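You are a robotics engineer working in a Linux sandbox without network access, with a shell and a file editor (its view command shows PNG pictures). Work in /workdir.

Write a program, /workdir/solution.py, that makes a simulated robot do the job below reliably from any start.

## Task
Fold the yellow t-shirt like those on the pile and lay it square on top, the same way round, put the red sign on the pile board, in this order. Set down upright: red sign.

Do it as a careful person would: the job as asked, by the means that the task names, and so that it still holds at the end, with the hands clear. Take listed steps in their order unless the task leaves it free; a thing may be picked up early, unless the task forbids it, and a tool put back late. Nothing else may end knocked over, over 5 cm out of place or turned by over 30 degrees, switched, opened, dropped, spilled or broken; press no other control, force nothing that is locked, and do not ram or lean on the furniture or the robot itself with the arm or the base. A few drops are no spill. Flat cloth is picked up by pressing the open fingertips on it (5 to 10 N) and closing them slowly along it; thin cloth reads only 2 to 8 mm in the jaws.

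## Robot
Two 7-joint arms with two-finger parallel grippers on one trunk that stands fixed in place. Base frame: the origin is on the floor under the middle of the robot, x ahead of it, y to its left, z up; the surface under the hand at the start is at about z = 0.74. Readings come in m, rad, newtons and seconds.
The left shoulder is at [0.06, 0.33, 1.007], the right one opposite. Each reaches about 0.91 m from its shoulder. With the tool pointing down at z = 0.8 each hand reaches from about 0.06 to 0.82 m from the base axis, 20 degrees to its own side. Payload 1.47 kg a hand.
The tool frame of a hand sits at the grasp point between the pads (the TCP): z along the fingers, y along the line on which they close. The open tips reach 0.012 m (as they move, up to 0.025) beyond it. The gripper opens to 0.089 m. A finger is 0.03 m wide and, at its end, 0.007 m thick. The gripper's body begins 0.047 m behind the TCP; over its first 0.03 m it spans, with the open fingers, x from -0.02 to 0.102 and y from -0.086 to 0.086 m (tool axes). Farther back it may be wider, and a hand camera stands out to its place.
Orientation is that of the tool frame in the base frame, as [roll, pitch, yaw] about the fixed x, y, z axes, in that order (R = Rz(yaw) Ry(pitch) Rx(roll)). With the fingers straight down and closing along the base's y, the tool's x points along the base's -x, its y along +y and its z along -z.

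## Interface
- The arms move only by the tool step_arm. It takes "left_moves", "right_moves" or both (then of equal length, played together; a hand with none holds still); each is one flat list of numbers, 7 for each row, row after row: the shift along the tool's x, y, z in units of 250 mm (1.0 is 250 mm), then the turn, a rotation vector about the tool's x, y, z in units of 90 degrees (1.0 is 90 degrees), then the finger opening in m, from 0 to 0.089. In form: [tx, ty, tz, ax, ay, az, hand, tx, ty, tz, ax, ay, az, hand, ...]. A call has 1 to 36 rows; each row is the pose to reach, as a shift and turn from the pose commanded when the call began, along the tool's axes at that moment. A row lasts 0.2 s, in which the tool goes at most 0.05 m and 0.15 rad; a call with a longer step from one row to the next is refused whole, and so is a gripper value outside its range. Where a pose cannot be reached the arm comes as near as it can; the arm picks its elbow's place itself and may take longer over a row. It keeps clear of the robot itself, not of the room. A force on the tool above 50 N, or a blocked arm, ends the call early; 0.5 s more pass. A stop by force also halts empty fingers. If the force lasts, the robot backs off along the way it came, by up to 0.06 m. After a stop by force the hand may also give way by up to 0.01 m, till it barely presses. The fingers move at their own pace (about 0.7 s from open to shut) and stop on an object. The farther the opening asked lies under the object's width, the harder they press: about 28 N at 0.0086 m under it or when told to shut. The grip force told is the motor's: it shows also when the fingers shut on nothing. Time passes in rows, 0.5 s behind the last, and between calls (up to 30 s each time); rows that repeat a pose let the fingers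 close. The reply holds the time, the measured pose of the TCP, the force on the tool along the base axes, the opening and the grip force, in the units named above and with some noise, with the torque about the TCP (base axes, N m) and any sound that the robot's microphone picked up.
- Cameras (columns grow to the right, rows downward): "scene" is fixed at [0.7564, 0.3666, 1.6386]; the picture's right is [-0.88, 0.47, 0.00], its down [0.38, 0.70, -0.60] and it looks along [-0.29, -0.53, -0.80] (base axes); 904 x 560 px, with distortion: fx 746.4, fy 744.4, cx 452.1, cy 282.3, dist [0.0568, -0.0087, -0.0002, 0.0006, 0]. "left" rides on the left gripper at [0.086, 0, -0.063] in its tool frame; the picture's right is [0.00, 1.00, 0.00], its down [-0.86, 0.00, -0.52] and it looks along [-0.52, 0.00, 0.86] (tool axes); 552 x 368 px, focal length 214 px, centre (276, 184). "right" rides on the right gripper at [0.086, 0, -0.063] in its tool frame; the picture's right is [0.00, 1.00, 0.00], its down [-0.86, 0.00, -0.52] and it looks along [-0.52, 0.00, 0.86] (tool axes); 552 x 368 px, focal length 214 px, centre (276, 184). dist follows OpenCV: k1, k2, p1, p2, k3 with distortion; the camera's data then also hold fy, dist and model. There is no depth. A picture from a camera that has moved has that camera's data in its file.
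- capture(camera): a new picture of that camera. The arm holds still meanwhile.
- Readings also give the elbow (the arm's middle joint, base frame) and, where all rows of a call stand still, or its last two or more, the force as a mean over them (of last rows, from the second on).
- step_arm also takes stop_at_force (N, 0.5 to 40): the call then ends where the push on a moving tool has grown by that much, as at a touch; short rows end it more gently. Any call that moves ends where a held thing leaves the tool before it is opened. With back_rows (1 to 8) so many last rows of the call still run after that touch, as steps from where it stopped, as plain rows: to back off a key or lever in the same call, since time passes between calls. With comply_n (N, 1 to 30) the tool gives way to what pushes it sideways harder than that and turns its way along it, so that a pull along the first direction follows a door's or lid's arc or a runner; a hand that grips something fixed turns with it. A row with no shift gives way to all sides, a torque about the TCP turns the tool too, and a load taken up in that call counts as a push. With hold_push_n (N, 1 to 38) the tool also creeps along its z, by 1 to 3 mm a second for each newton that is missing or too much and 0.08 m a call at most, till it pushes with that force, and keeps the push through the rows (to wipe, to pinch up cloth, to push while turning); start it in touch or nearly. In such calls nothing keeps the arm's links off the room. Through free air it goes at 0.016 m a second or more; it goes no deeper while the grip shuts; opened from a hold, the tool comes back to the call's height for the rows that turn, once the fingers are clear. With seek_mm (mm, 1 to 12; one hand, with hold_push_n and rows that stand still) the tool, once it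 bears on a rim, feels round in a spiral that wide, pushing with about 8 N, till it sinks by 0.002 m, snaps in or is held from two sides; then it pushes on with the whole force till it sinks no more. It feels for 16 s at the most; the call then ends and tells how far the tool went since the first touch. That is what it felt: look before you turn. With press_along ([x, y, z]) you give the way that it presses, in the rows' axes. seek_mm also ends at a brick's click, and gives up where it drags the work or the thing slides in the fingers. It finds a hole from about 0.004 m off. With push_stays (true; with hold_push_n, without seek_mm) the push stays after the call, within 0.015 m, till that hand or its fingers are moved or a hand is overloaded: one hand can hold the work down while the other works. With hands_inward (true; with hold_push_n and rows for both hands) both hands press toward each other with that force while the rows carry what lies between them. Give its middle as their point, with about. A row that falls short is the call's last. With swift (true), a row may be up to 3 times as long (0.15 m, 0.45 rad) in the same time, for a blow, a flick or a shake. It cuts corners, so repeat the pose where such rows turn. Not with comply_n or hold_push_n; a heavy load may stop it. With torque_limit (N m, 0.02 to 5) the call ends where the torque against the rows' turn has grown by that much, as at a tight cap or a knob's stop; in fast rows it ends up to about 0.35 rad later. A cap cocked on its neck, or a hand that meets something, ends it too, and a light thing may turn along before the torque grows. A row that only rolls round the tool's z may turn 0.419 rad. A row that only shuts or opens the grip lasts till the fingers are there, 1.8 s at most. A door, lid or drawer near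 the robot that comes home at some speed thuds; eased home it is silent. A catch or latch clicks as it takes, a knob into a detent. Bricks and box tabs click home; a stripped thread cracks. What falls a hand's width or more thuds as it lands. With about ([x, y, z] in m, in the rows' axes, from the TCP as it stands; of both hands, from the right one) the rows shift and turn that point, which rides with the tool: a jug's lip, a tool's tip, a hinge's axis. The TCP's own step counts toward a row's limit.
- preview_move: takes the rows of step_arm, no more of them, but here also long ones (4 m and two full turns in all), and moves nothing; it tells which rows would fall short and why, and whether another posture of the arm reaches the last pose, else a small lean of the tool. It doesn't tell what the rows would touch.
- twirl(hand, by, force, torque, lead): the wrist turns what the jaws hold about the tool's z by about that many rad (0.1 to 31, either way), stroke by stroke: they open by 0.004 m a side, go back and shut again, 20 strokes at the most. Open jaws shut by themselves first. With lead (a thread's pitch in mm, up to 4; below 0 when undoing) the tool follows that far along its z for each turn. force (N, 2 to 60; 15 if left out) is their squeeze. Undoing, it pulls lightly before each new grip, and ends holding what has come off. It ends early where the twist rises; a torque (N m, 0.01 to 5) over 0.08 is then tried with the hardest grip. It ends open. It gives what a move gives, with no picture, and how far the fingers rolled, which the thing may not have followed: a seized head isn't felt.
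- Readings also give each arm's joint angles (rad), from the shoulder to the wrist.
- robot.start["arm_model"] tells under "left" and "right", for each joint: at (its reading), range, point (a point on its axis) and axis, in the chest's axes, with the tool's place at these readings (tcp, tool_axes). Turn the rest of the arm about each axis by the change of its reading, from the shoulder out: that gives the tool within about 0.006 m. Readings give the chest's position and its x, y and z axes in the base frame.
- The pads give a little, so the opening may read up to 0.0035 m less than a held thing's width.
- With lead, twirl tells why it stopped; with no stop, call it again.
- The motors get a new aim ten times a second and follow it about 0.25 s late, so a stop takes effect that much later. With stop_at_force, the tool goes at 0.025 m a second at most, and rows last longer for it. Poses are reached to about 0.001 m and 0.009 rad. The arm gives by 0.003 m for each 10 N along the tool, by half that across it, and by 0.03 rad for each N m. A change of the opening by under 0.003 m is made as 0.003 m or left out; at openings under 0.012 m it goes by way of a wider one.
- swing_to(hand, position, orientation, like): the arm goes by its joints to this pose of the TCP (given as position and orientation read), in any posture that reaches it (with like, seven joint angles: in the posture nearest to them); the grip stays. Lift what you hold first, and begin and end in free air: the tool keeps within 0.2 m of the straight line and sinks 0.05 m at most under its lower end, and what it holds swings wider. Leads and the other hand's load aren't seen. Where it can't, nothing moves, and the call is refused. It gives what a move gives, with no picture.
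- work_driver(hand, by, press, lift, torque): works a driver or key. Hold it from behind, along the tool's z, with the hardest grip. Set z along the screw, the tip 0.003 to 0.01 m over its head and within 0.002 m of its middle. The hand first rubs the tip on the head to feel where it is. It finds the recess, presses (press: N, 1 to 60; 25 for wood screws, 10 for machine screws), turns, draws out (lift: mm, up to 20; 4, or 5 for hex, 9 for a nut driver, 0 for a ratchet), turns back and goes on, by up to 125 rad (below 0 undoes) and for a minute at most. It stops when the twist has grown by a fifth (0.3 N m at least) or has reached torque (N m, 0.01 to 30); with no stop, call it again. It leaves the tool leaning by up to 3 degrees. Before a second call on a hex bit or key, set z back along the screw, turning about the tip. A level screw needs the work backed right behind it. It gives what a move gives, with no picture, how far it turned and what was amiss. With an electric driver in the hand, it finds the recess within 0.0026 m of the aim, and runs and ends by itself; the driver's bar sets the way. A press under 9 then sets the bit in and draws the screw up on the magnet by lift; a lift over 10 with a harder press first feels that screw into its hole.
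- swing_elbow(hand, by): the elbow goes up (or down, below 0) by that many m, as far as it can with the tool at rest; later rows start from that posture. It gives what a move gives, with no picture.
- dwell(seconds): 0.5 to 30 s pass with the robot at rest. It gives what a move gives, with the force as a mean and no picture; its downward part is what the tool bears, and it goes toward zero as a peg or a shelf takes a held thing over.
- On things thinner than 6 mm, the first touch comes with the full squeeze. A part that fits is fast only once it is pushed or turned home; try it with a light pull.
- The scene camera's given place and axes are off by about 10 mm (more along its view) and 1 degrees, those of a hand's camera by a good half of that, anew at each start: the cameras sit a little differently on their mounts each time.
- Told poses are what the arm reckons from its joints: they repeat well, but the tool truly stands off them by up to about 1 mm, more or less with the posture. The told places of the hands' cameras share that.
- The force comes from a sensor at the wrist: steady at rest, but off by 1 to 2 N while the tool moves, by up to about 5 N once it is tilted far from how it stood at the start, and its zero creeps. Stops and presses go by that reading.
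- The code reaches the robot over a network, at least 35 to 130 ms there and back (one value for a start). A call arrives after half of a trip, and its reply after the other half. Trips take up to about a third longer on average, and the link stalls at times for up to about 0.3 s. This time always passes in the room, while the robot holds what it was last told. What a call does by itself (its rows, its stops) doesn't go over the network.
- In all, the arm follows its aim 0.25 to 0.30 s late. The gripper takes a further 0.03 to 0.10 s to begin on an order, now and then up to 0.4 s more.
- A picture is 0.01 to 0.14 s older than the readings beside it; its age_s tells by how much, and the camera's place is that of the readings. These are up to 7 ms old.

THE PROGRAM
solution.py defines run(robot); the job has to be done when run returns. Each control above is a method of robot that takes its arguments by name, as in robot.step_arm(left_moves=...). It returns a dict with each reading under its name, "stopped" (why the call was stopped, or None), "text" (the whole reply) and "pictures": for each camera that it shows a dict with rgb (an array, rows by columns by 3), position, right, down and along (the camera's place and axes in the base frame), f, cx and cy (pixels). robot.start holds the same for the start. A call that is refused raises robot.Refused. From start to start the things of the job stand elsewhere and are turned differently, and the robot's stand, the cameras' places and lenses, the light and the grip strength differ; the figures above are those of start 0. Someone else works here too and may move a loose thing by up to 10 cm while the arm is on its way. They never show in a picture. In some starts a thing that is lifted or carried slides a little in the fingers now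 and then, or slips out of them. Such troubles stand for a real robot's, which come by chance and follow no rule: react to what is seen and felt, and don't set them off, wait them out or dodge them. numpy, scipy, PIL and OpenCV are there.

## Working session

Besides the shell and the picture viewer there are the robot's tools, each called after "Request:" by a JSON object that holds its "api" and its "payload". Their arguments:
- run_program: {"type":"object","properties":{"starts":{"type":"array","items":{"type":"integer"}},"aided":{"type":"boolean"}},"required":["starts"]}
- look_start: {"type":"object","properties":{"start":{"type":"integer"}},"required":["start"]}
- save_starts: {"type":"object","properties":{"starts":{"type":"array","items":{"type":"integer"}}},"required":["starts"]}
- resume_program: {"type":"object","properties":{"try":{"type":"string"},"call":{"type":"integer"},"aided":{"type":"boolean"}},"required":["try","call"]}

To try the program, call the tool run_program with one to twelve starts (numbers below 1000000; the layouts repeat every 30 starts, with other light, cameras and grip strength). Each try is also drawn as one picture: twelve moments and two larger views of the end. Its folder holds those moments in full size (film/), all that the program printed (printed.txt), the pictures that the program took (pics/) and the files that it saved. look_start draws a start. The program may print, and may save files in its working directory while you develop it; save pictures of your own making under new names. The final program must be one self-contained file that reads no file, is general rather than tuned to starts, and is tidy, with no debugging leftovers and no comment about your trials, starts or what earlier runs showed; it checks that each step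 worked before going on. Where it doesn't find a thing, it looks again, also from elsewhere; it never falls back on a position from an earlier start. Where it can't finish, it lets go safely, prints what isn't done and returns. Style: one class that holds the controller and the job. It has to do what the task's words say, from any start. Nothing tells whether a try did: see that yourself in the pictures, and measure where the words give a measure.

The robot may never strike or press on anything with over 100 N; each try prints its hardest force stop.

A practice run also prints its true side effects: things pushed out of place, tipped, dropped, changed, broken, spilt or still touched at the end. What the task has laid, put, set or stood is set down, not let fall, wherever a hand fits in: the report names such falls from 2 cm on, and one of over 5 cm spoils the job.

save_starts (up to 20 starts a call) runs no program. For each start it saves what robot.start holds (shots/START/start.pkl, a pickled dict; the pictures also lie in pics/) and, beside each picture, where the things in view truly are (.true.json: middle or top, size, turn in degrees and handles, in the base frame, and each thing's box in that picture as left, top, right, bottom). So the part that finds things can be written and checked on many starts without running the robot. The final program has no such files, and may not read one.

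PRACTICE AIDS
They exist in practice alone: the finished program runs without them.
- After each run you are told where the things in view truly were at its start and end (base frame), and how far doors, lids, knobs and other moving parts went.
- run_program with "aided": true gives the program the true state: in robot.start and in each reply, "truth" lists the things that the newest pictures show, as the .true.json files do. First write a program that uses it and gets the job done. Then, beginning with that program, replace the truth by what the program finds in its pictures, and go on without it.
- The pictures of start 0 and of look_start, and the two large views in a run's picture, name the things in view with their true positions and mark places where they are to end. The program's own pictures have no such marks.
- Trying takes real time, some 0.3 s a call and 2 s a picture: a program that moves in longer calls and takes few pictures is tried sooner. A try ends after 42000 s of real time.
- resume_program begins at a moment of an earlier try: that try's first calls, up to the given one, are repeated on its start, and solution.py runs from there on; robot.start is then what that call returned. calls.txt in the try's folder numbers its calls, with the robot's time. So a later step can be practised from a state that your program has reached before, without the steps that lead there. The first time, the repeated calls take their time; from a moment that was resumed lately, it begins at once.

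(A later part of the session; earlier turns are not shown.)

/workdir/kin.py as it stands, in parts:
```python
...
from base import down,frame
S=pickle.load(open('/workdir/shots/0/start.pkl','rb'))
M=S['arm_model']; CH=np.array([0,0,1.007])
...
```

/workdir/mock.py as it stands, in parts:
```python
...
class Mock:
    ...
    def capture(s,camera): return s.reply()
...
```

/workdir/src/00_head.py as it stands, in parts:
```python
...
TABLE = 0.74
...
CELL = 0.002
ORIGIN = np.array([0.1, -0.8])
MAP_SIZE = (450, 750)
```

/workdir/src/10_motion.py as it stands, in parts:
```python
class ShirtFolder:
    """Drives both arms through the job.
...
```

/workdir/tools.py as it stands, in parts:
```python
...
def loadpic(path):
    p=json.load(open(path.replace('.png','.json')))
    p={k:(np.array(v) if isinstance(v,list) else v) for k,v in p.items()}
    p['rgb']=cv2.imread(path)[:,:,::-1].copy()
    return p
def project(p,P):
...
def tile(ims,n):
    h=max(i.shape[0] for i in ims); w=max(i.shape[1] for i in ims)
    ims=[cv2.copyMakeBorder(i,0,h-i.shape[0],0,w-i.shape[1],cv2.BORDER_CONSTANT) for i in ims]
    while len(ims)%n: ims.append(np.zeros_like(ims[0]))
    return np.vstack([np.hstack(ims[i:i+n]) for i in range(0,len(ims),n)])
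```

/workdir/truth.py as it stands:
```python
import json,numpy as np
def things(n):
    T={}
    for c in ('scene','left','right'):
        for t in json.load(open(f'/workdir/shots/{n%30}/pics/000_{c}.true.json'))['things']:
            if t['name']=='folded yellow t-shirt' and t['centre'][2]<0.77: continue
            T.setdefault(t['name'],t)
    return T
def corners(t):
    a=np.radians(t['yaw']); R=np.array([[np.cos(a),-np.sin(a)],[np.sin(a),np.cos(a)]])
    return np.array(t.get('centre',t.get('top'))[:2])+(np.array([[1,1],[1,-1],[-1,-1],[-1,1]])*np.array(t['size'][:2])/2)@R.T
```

View /workdir/v/a.png

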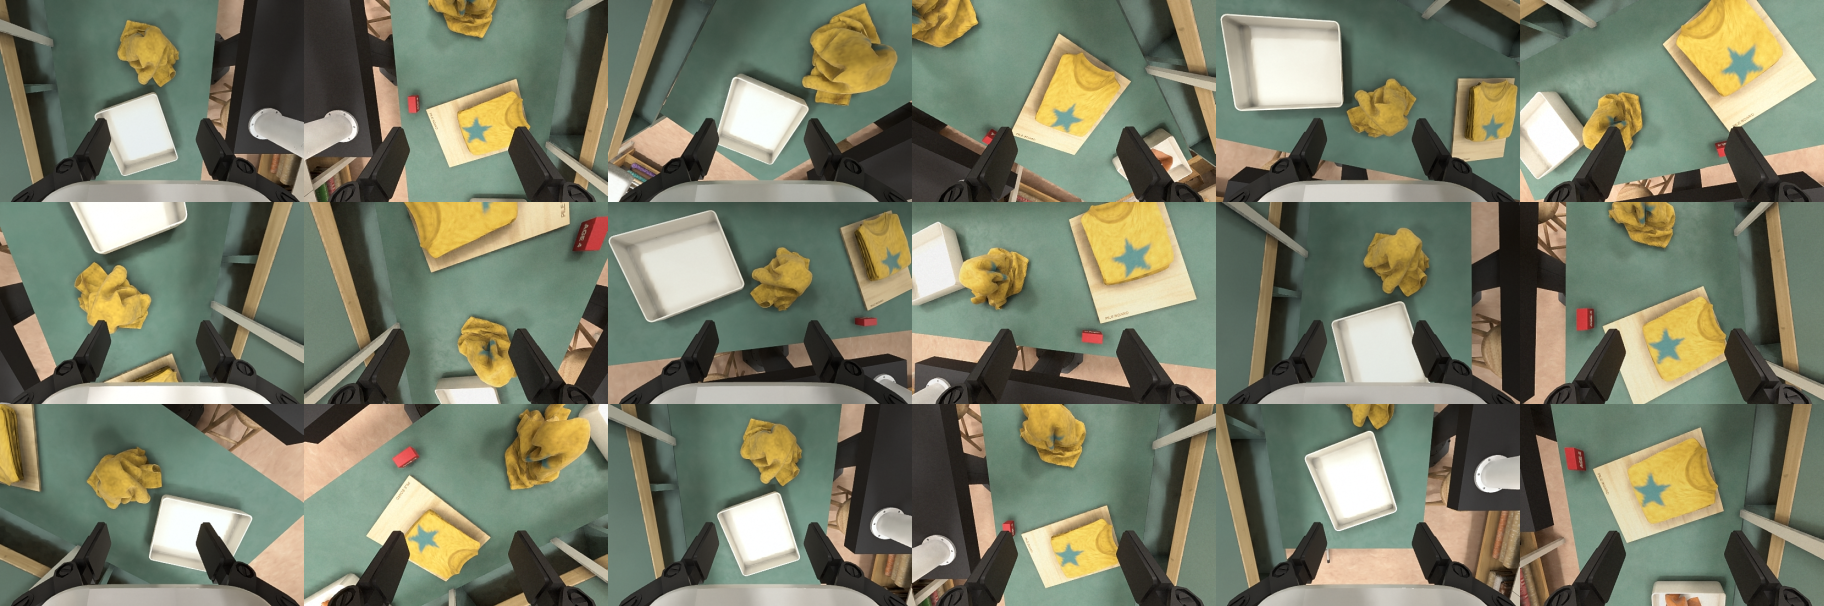

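```bash
cd /workdir && cat > src/20_vision.py <<'E'
    # ---- Pictures ----

    def snap(self, hand):
        return dict(self.robot.capture(camera=hand)["pictures"][hand], hand=hand)

    def camera(self, picture, mount=None):
        """Where a picture was taken from, and its axes as columns."""
        mount = self.mount[picture["hand"]] if mount is None else mount
        axes = np.column_stack([picture["right"], picture["down"], picture["along"]])
        place = picture["position"] + axes @ mount[:3]
        return place, axes @ Rotation.from_rotvec(mount[3:]).as_matrix()

    def top_view(self, picture, height):
        """The picture laid onto a level plane, and the cells that it shows past the fingers."""
        place, axes = self.camera(picture)
        x, y = np.meshgrid(*(ORIGIN[k] + CELL * np.arange(MAP_SIZE[k]) for k in (0, 1)))
        rays = (np.dstack([x, y, np.full_like(x, height)]) - place) @ axes
        depth = np.maximum(rays[..., 2], 1e-3)
        column = (picture["cx"] - 0.5 + picture["f"] * rays[..., 0] / depth).astype(np.float32)
        row = (picture["cy"] - 0.5 + picture["f"] * rays[..., 1] / depth).astype(np.float32)
        rgb = np.asarray(picture["rgb"], np.uint8)
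        aside = np.abs(column - picture["cx"])
        seen = (aside < rgb.shape[1] / 2 - 2) & (row > 1) & (row < np.where(aside < 45, 290, 200))
        return cv2.remap(rgb, column, row, cv2.INTER_LINEAR, borderMode=cv2.BORDER_REPLICATE), seen

    def calibrate(self, pictures):
        """Find how the cameras sit on their mounts: rays to the same spot have to cross."""
        height = TABLE + 0.03
        sift = cv2.SIFT_create(contrastThreshold=0.01)
        features = []
        for picture in pictures:
            rgb, seen = self.top_view(picture, height)
            grey = cv2.cvtColor(rgb, cv2.COLOR_RGB2GRAY)
            points = sift.detect(grey, cv2.erode(np.uint8(seen), np.ones((7, 7))))
            points = list({point.pt: point for point in points}.values())
            for point in points:
                point.angle = 0
            points, looks = sift.compute(grey, points)
            spots = ORIGIN + CELL * np.array([point.pt for point in points]).reshape(-1, 2)
            place, axes = self.camera(picture)
            rays = (np.column_stack([spots, np.full(len(spots), height)]) - place) @ axes
            features.append((spots, rays / np.linalg.norm(rays, axis=1, keepdims=True), looks))
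        pairs = []
        for a, b in itertools.combinations(range(len(pictures)), 2):
            if min(len(features[a][0]), len(features[b][0])) < 10:
                continue
            matches = cv2.BFMatcher().knnMatch(features[a][2], features[b][2], k=2)
            found = [(best.queryIdx, best.trainIdx) for best, other in matches
                     if best.distance < 0.7 * other.distance]
            i, j = np.array(found, int).reshape(-1, 2).T
            near = np.linalg.norm(features[a][0][i] - features[b][0][j], axis=1) < 0.08
            pairs.append((a, b, features[a][1][i[near]], features[b][1][j[near]]))
        spread = np.tile([0.005] * 3 + [0.01] * 3, 2)

        def misses(values):
            mounts = dict(zip(HANDS, (values * spread).reshape(2, 6)))
            cameras = [self.camera(picture, mounts[picture["hand"]]) for picture in pictures]
            gaps = [0.3 * values]
            for a, b, rays_a, rays_b in pairs:
                across = np.cross(rays_a @ cameras[a][1].T, rays_b @ cameras[b][1].T)
                across /= np.maximum(np.linalg.norm(across, axis=1, keepdims=True), 0.1)
                gaps.append(across @ (cameras[a][0] - cameras[b][0]) / 0.001)
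            return np.concatenate(gaps)

        values = np.zeros(12)
        for scale in (3.0, 0.7):
            values = least_squares(misses, values, loss="cauchy", f_scale=scale).x
        self.mount = dict(zip(HANDS, (values * spread).reshape(2, 6)))
        return [len(p[2]) for p in pairs], np.median(np.abs(misses(values)))

E
cat > off.py <<'E'
import pickle,glob,json,runpy,numpy as np,cv2,time
from tools import loadpic,tile
from truth import things,corners
ns={}
exec(''.join(open(f).read() for f in sorted(glob.glob('/workdir/src/*.py'))),ns)
globals().update({k:v for k,v in ns.items() if not k.startswith('__')})
class R0:
    start=pickle.load(open('/workdir/shots/0/start.pkl','rb'))
def pics(d):
    return [dict(loadpic(f),hand=f.split('_')[-1][:-4],n=int(f.split('/')[-1][:3])) for f in sorted(glob.glob(d+'/pics/*.png')) if '/000_' not in f and 'scene' not in f]
def disp(im,xr=(0.1,1.0),yr=(-0.8,0.7),k=1):
    a=[int(round((v-o)/CELL)) for v,o in zip(xr+yr,(ORIGIN[0],)*2+(ORIGIN[1],)*2)]
    im=im[a[2]:a[3],a[0]:a[1]].swapaxes(0,1)[::-1,::-1]
    if im.dtype==bool: im=np.uint8(im)*255
    im=np.dstack([im]*3) if im.ndim==2 else im[:,:,::-1]
    return cv2.resize(np.ascontiguousarray(im),None,fx=k,fy=k,interpolation=cv2.INTER_AREA if k<1 else cv2.INTER_CUBIC)
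E
cat > a.py <<'E'
from off import *
def star(b,p):
    rgb,seen=b.top_view(p,0.789); r,g,bl=np.float32(rgb).transpose(2,0,1)+1
    Y=np.uint8(((g-bl)/(g+bl)>0.3)&seen&(r>g*0.9))
    n,l,st,c=cv2.connectedComponentsWithStats(1-Y,connectivity=4)
    k=[i for i in range(n) if 250<st[i,4]<900 and (ORIGIN+CELL*c[i])[1]<-0.15]
    return ORIGIN+CELL*c[k[0]] if k else None
for d in sorted(glob.glob('runs/007_*')):
    n=int(d.split('start')[1]); P=pics(d); T=things(n)['folded yellow t-shirt']; a=np.radians(T['yaw']+90); R=np.array([[np.cos(a),-np.sin(a)],[np.sin(a),np.cos(a)]])
    b=ShirtFolder(R0)
    def rep():
        S=np.array([s for s in (star(b,p) for p in P) if s is not None]); S=(S-T['centre'][:2])@R*1000
        return f'{len(S)} {S.mean(0).round(1)} sd {S.std(0).round(1)}'
    r0=rep(); t=time.time(); c,m=b.calibrate(P[:14]); t=time.time()-t
    print(n,r0,'->',rep(),'|',sum(c),round(m,2),f'{t:.1f}s',*[(b.mount[h]*1000).round().astype(int) for h in HANDS])
    b.mount={h:np.zeros(6) for h in HANDS}; c,m=b.calibrate(P[:2]+P[4:8]+P[10:14])
    print('      ',rep(),'|',sum(c),round(m,2),*[(b.mount[h]*1000).round().astype(int) for h in HANDS])
E
python3 a.py
```

```text
Traceback (most recent call last):
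  File "/workdir/a.py", line 14, in <module>
    r0=rep(); t=time.time(); c,m=b.calibrate(P[:14]); t=time.time()-t
  File "/workdir/a.py", line 12, in rep
    S=np.array([s for s in (star(b,p) for p in P) if s is not None]); S=(S-T['centre'][:2])@R*1000
                                                                         ~^~~~~~~~~~~~~~~~
ValueError: operands could not be broadcast together with shapes (0,) (2,) 
```

```bash
cd /workdir && cat > b.py <<'E'
from off import *
b=ShirtFolder(R0); ims=[]
for d in sorted(glob.glob('runs/007_*')):
    P=pics(d)
    rgb,seen=b.top_view(P[1],0.789); rgb[~seen]//=3
    ims.append(disp(rgb,(0.2,0.95),(-0.5,0.2),0.8))
    r,g,bl=np.float32(rgb).transpose(2,0,1)+1
    ims.append(disp(np.uint8(np.clip((g-bl)/(g+bl)*400+50,0,255)),(0.2,0.95),(-0.5,0.2),0.8))
cv2.imwrite('v/a.png',tile(ims,6))
E
python3 b.py
```

```text
(no output)
```

View /workdir/v/a.png

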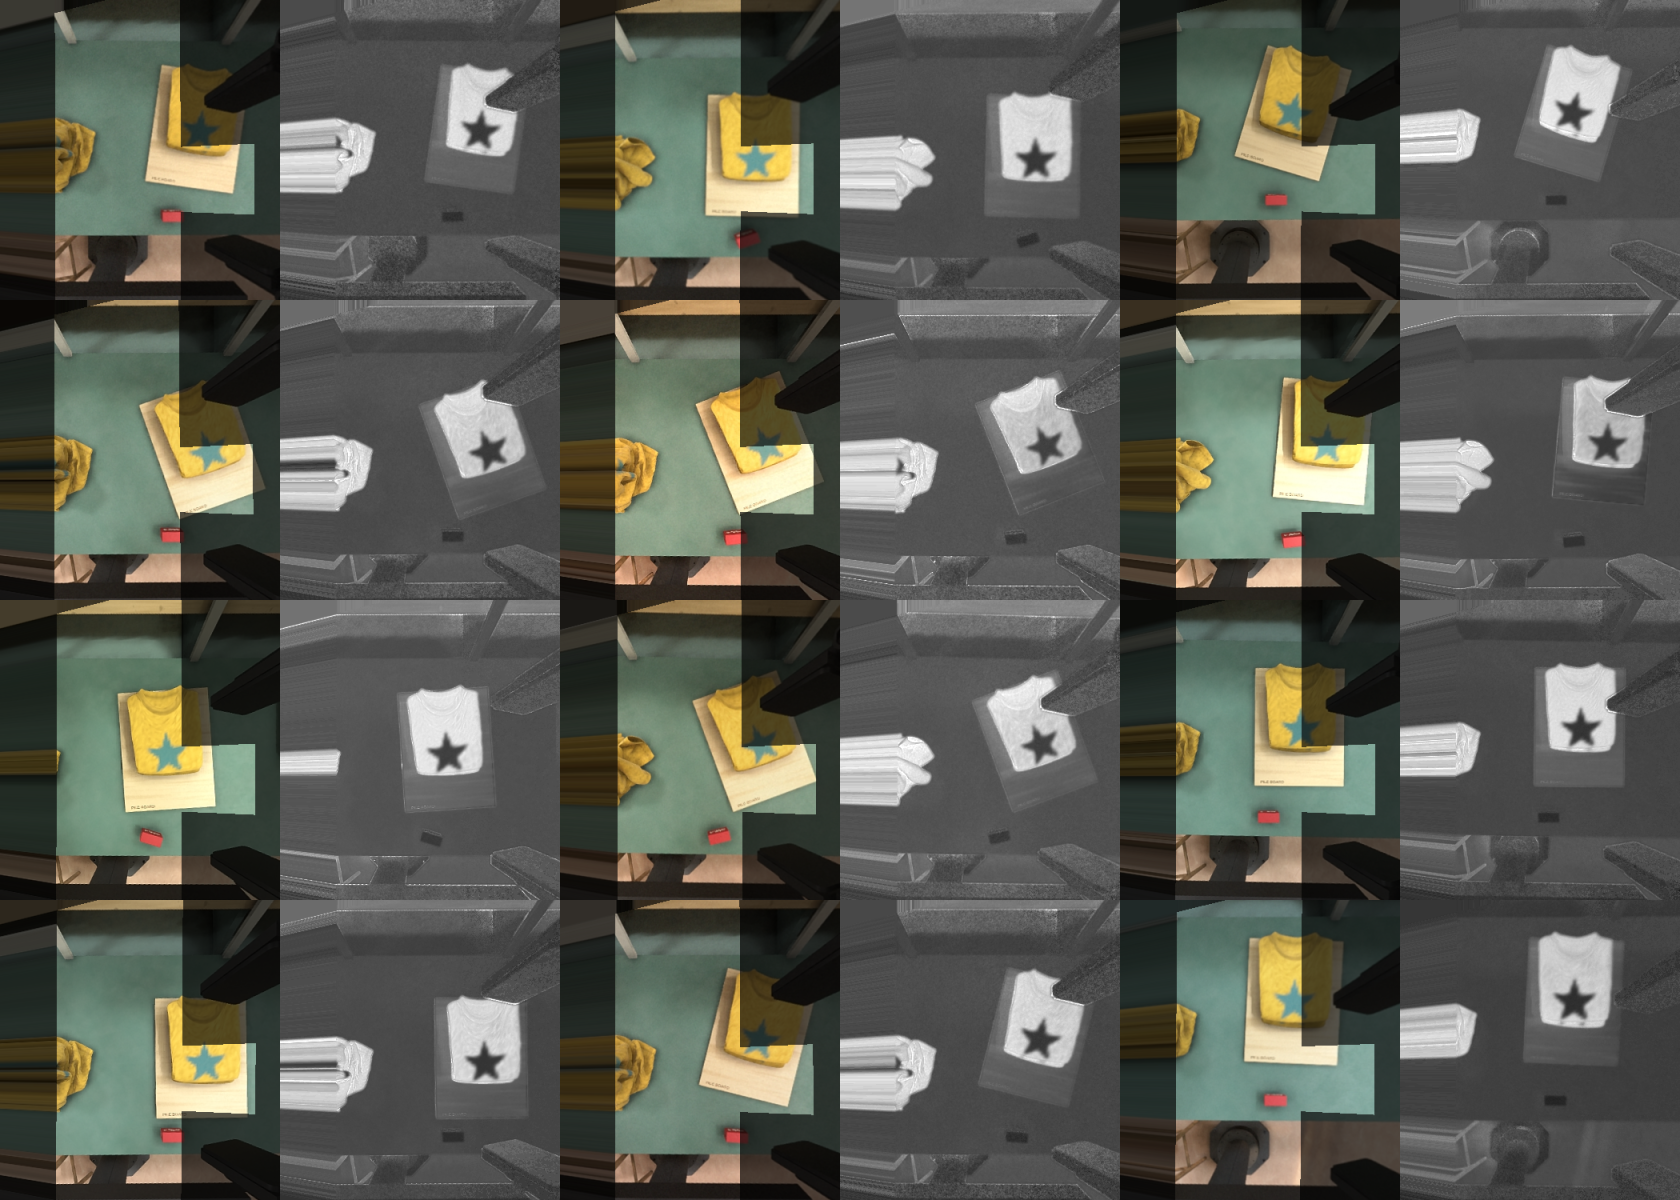

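```bash
cd /workdir && python3 - <<'E'
s=open('src/20_vision.py').read()
s=s.replace('''        seen = (aside < rgb.shape[1] / 2 - 2) & (row > 1) & (row < np.where(aside < 45, 290, 200))
''','''        fingers = (row > 200) & (aside > 62) & (aside < row - 60)
        seen = (aside < rgb.shape[1] / 2 - 2) & (row > 1) & (row < 305) & ~fingers
''')
open('src/20_vision.py','w').write(s)
E
python3 a.py
```

```text
Traceback (most recent call last):
  File "/workdir/a.py", line 14, in <module>
    r0=rep(); t=time.time(); c,m=b.calibrate(P[:14]); t=time.time()-t
  File "/workdir/a.py", line 12, in rep
    S=np.array([s for s in (star(b,p) for p in P) if s is not None]); S=(S-T['centre'][:2])@R*1000
                                                                         ~^~~~~~~~~~~~~~~~
ValueError: operands could not be broadcast together with shapes (0,) (2,) 
```

```bash
cd /workdir && sed -i 's/250<st\[i,4\]<900/400<st[i,4]<1500/' a.py && python3 a.py
```

```text
0 7 [-65.7   1.8] sd [3.1 4.5] -> 7 [-66.5   3.9] sd [1.  2.4] | 2299 0.86 1.8s [  4   2   3  -5  -8 -14] [-4 -2 -7 -8  0  1]
       7 [-66.7   4.1] sd [1.2 2.8] | 1199 0.79 [  4   2   4  -6  -8 -14] [-4 -2 -6 -8  0  1]
11 4 [-66.2  -2. ] sd [2.8 2. ] -> 4 [-65.5   3.4] sd [0.5 2. ] | 2687 0.67 2.1s [ -2  -1   3   1  -4 -11] [-6  0  6  8 14  6]
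       4 [-65.6   4. ] sd [0.7 2.4] | 1267 0.6 [ -1  -2   3  -1  -6 -11] [-5  1  7  9 11  5]
12 8 [-71.    5.1] sd [3.5 5.8] -> 8 [-66.4   4.6] sd [1.1 1.9] | 3265 0.53 2.0s [-2  1 -1  1  7 -5] [  0  -4 -10  -1   7   6]
       8 [-66.3   4.5] sd [1.1 2. ] | 1749 0.5 [-2  1 -1  1  7 -6] [  0  -4 -10  -1   7   7]
18 2 [-60.4  -2.9] sd [1.1 3.2] -> 2 [-65.2   3.1] sd [0.4 0.5] | 2787 0.68 2.1s [ -2  11 -10   3   2   1] [ -1   3   6   2 -12   8]
       1 [-65.5   4. ] sd [0. 0.] | 1306 0.71 [ -2  10 -10   0   2   1] [ -1   3   7   2 -12   8]
19 2 [-69.9   2.5] sd [1.7 5.6] -> 2 [-64.1   3.2] sd [0.6 0.4] | 2333 0.92 2.2s [ 2  0 -8  2  2  2] [-1 -6  0  5  8 -2]
       2 [-64.4   2.8] sd [0.5 0.2] | 1158 0.79 [ 1 -1 -9  0  2  2] [-1 -5 -1  5  8  0]
21 2 [-59.6   5.7] sd [0.5 1.1] -> 2 [-64.8   3.3] sd [0.5 0.3] | 1823 0.71 2.0s [  0  -4  -5   0 -11   0] [3 2 6 2 4 8]
       2 [-65.4   3.1] sd [0.5 0. ] | 838 0.65 [  0  -4  -5   1 -11   1] [ 4  1  6  1  2 12]
24 9 [-66.2   2.1] sd [1.6 4.1] -> 9 [-65.5   3. ] sd [0.8 1.8] | 3619 0.41 1.9s [-2  1  0  3  6  1] [ 0 -2  1  4  1  0]
       9 [-65.6   3. ] sd [0.9 1.8] | 1723 0.36 [-2  1 -1  3  5  2] [ 0 -2  0  5  2  2]
29 3 [-64.7   1.6] sd [0.5 4.3] -> 3 [-66.2   1.6] sd [0.7 0.2] | 2735 0.74 2.0s [-2  5 -8  0  1  2] [  0   4  -2  -5   0 -18]
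       3 [-66.3   1.6] sd [0.7 0.1] | 1387 0.68 [-2  5 -9  0  1  3] [  0   4  -1  -5   0 -17]
3 7 [-68.8  -0.3] sd [3.3 2.2] -> 7 [-66.2   0.2] sd [0.7 2. ] | 3481 0.52 2.0s [ 1 -3 -4  4 -5 -6] [ -1   1  -6   2   0 -18]
       7 [-66.3   0.5] sd [0.9 2.1] | 1759 0.45 [ 1 -3 -4  3 -5 -6] [ -1   1  -5   1   0 -18]
5 4 [-61.1   1.3] sd [3.6 4. ] -> 4 [-65.2   2.4] sd [0.7 2.8] | 2812 0.6 2.2s [ -3   7  -7   3  -9 -12] [-4  4  5 -2 -2  7]
       4 [-65.7   2. ] sd [0.6 3.1] | 1311 0.6 [ -3   6  -7   2  -9 -11] [-4  5  4 -1 -2 10]
6 7 [-68.3   3.5] sd [8.5 7.9] -> 7 [-66.6   4.2] sd [0.7 2. ] | 2464 0.81 2.2s [ -1  -6  -5  -5   8 -11] [-5 -2  4  6 -1 -2]
       7 [-66.6   4. ] sd [0.5 2.2] | 1142 0.69 [ -1  -6  -5  -5   8 -12] [-5 -2  3  6 -1 -1]
8 5 [-63.2   2.3] sd [3.2 3. ] -> 5 [-66.3   4.1] sd [1.2 1. ] | 2693 0.8 2.3s [ 0  2 10 -3  6 -1] [ 4  0 11 12 -4 -8]
       5 [-67.4   4.8] sd [1.8 1.8] | 1485 0.72 [-1  3 14  2  6 -1] [  6  -2  15   9  -6 -12]
```

```bash
cd /workdir && cat > b.py <<'E'
from off import *
from tools import project
b=ShirtFolder(R0); ims=[]
P=pics('runs/007_start18'); b.calibrate(P[:14]); xe=0.28
for k in (1,7,15,17):
    p=P[k]; pl,ax=b.camera(p); p=dict(p,position=pl,right=ax[:,0],down=ax[:,1],along=ax[:,2])
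    im=cv2.resize(p['rgb'][:,:,::-1].copy(),None,fx=1.6,fy=1.6)
    for (x,z),col in (((xe+0.52,1.10),(0,0,255)),((xe+0.52,1.07),(255,0,0)),((xe+0.55,0.74),(0,255,255)),((xe,0.74),(0,255,255))):
        for y in np.arange(-0.5,0.3,0.02):
            u=project(p,[x,y,z])*1.6; cv2.circle(im,(int(u[0]),int(u[1])),1,col,-1)
    print(k,pl.round(3)); ims.append(im)
cv2.imwrite('v/a.png',tile(ims,2))
E
python3 b.py
```

```text
1 [ 0.5   -0.153  1.157]
7 [ 0.566 -0.193  1.077]
15 [ 0.549 -0.074  1.158]
17 [ 0.619 -0.303  1.107]
```

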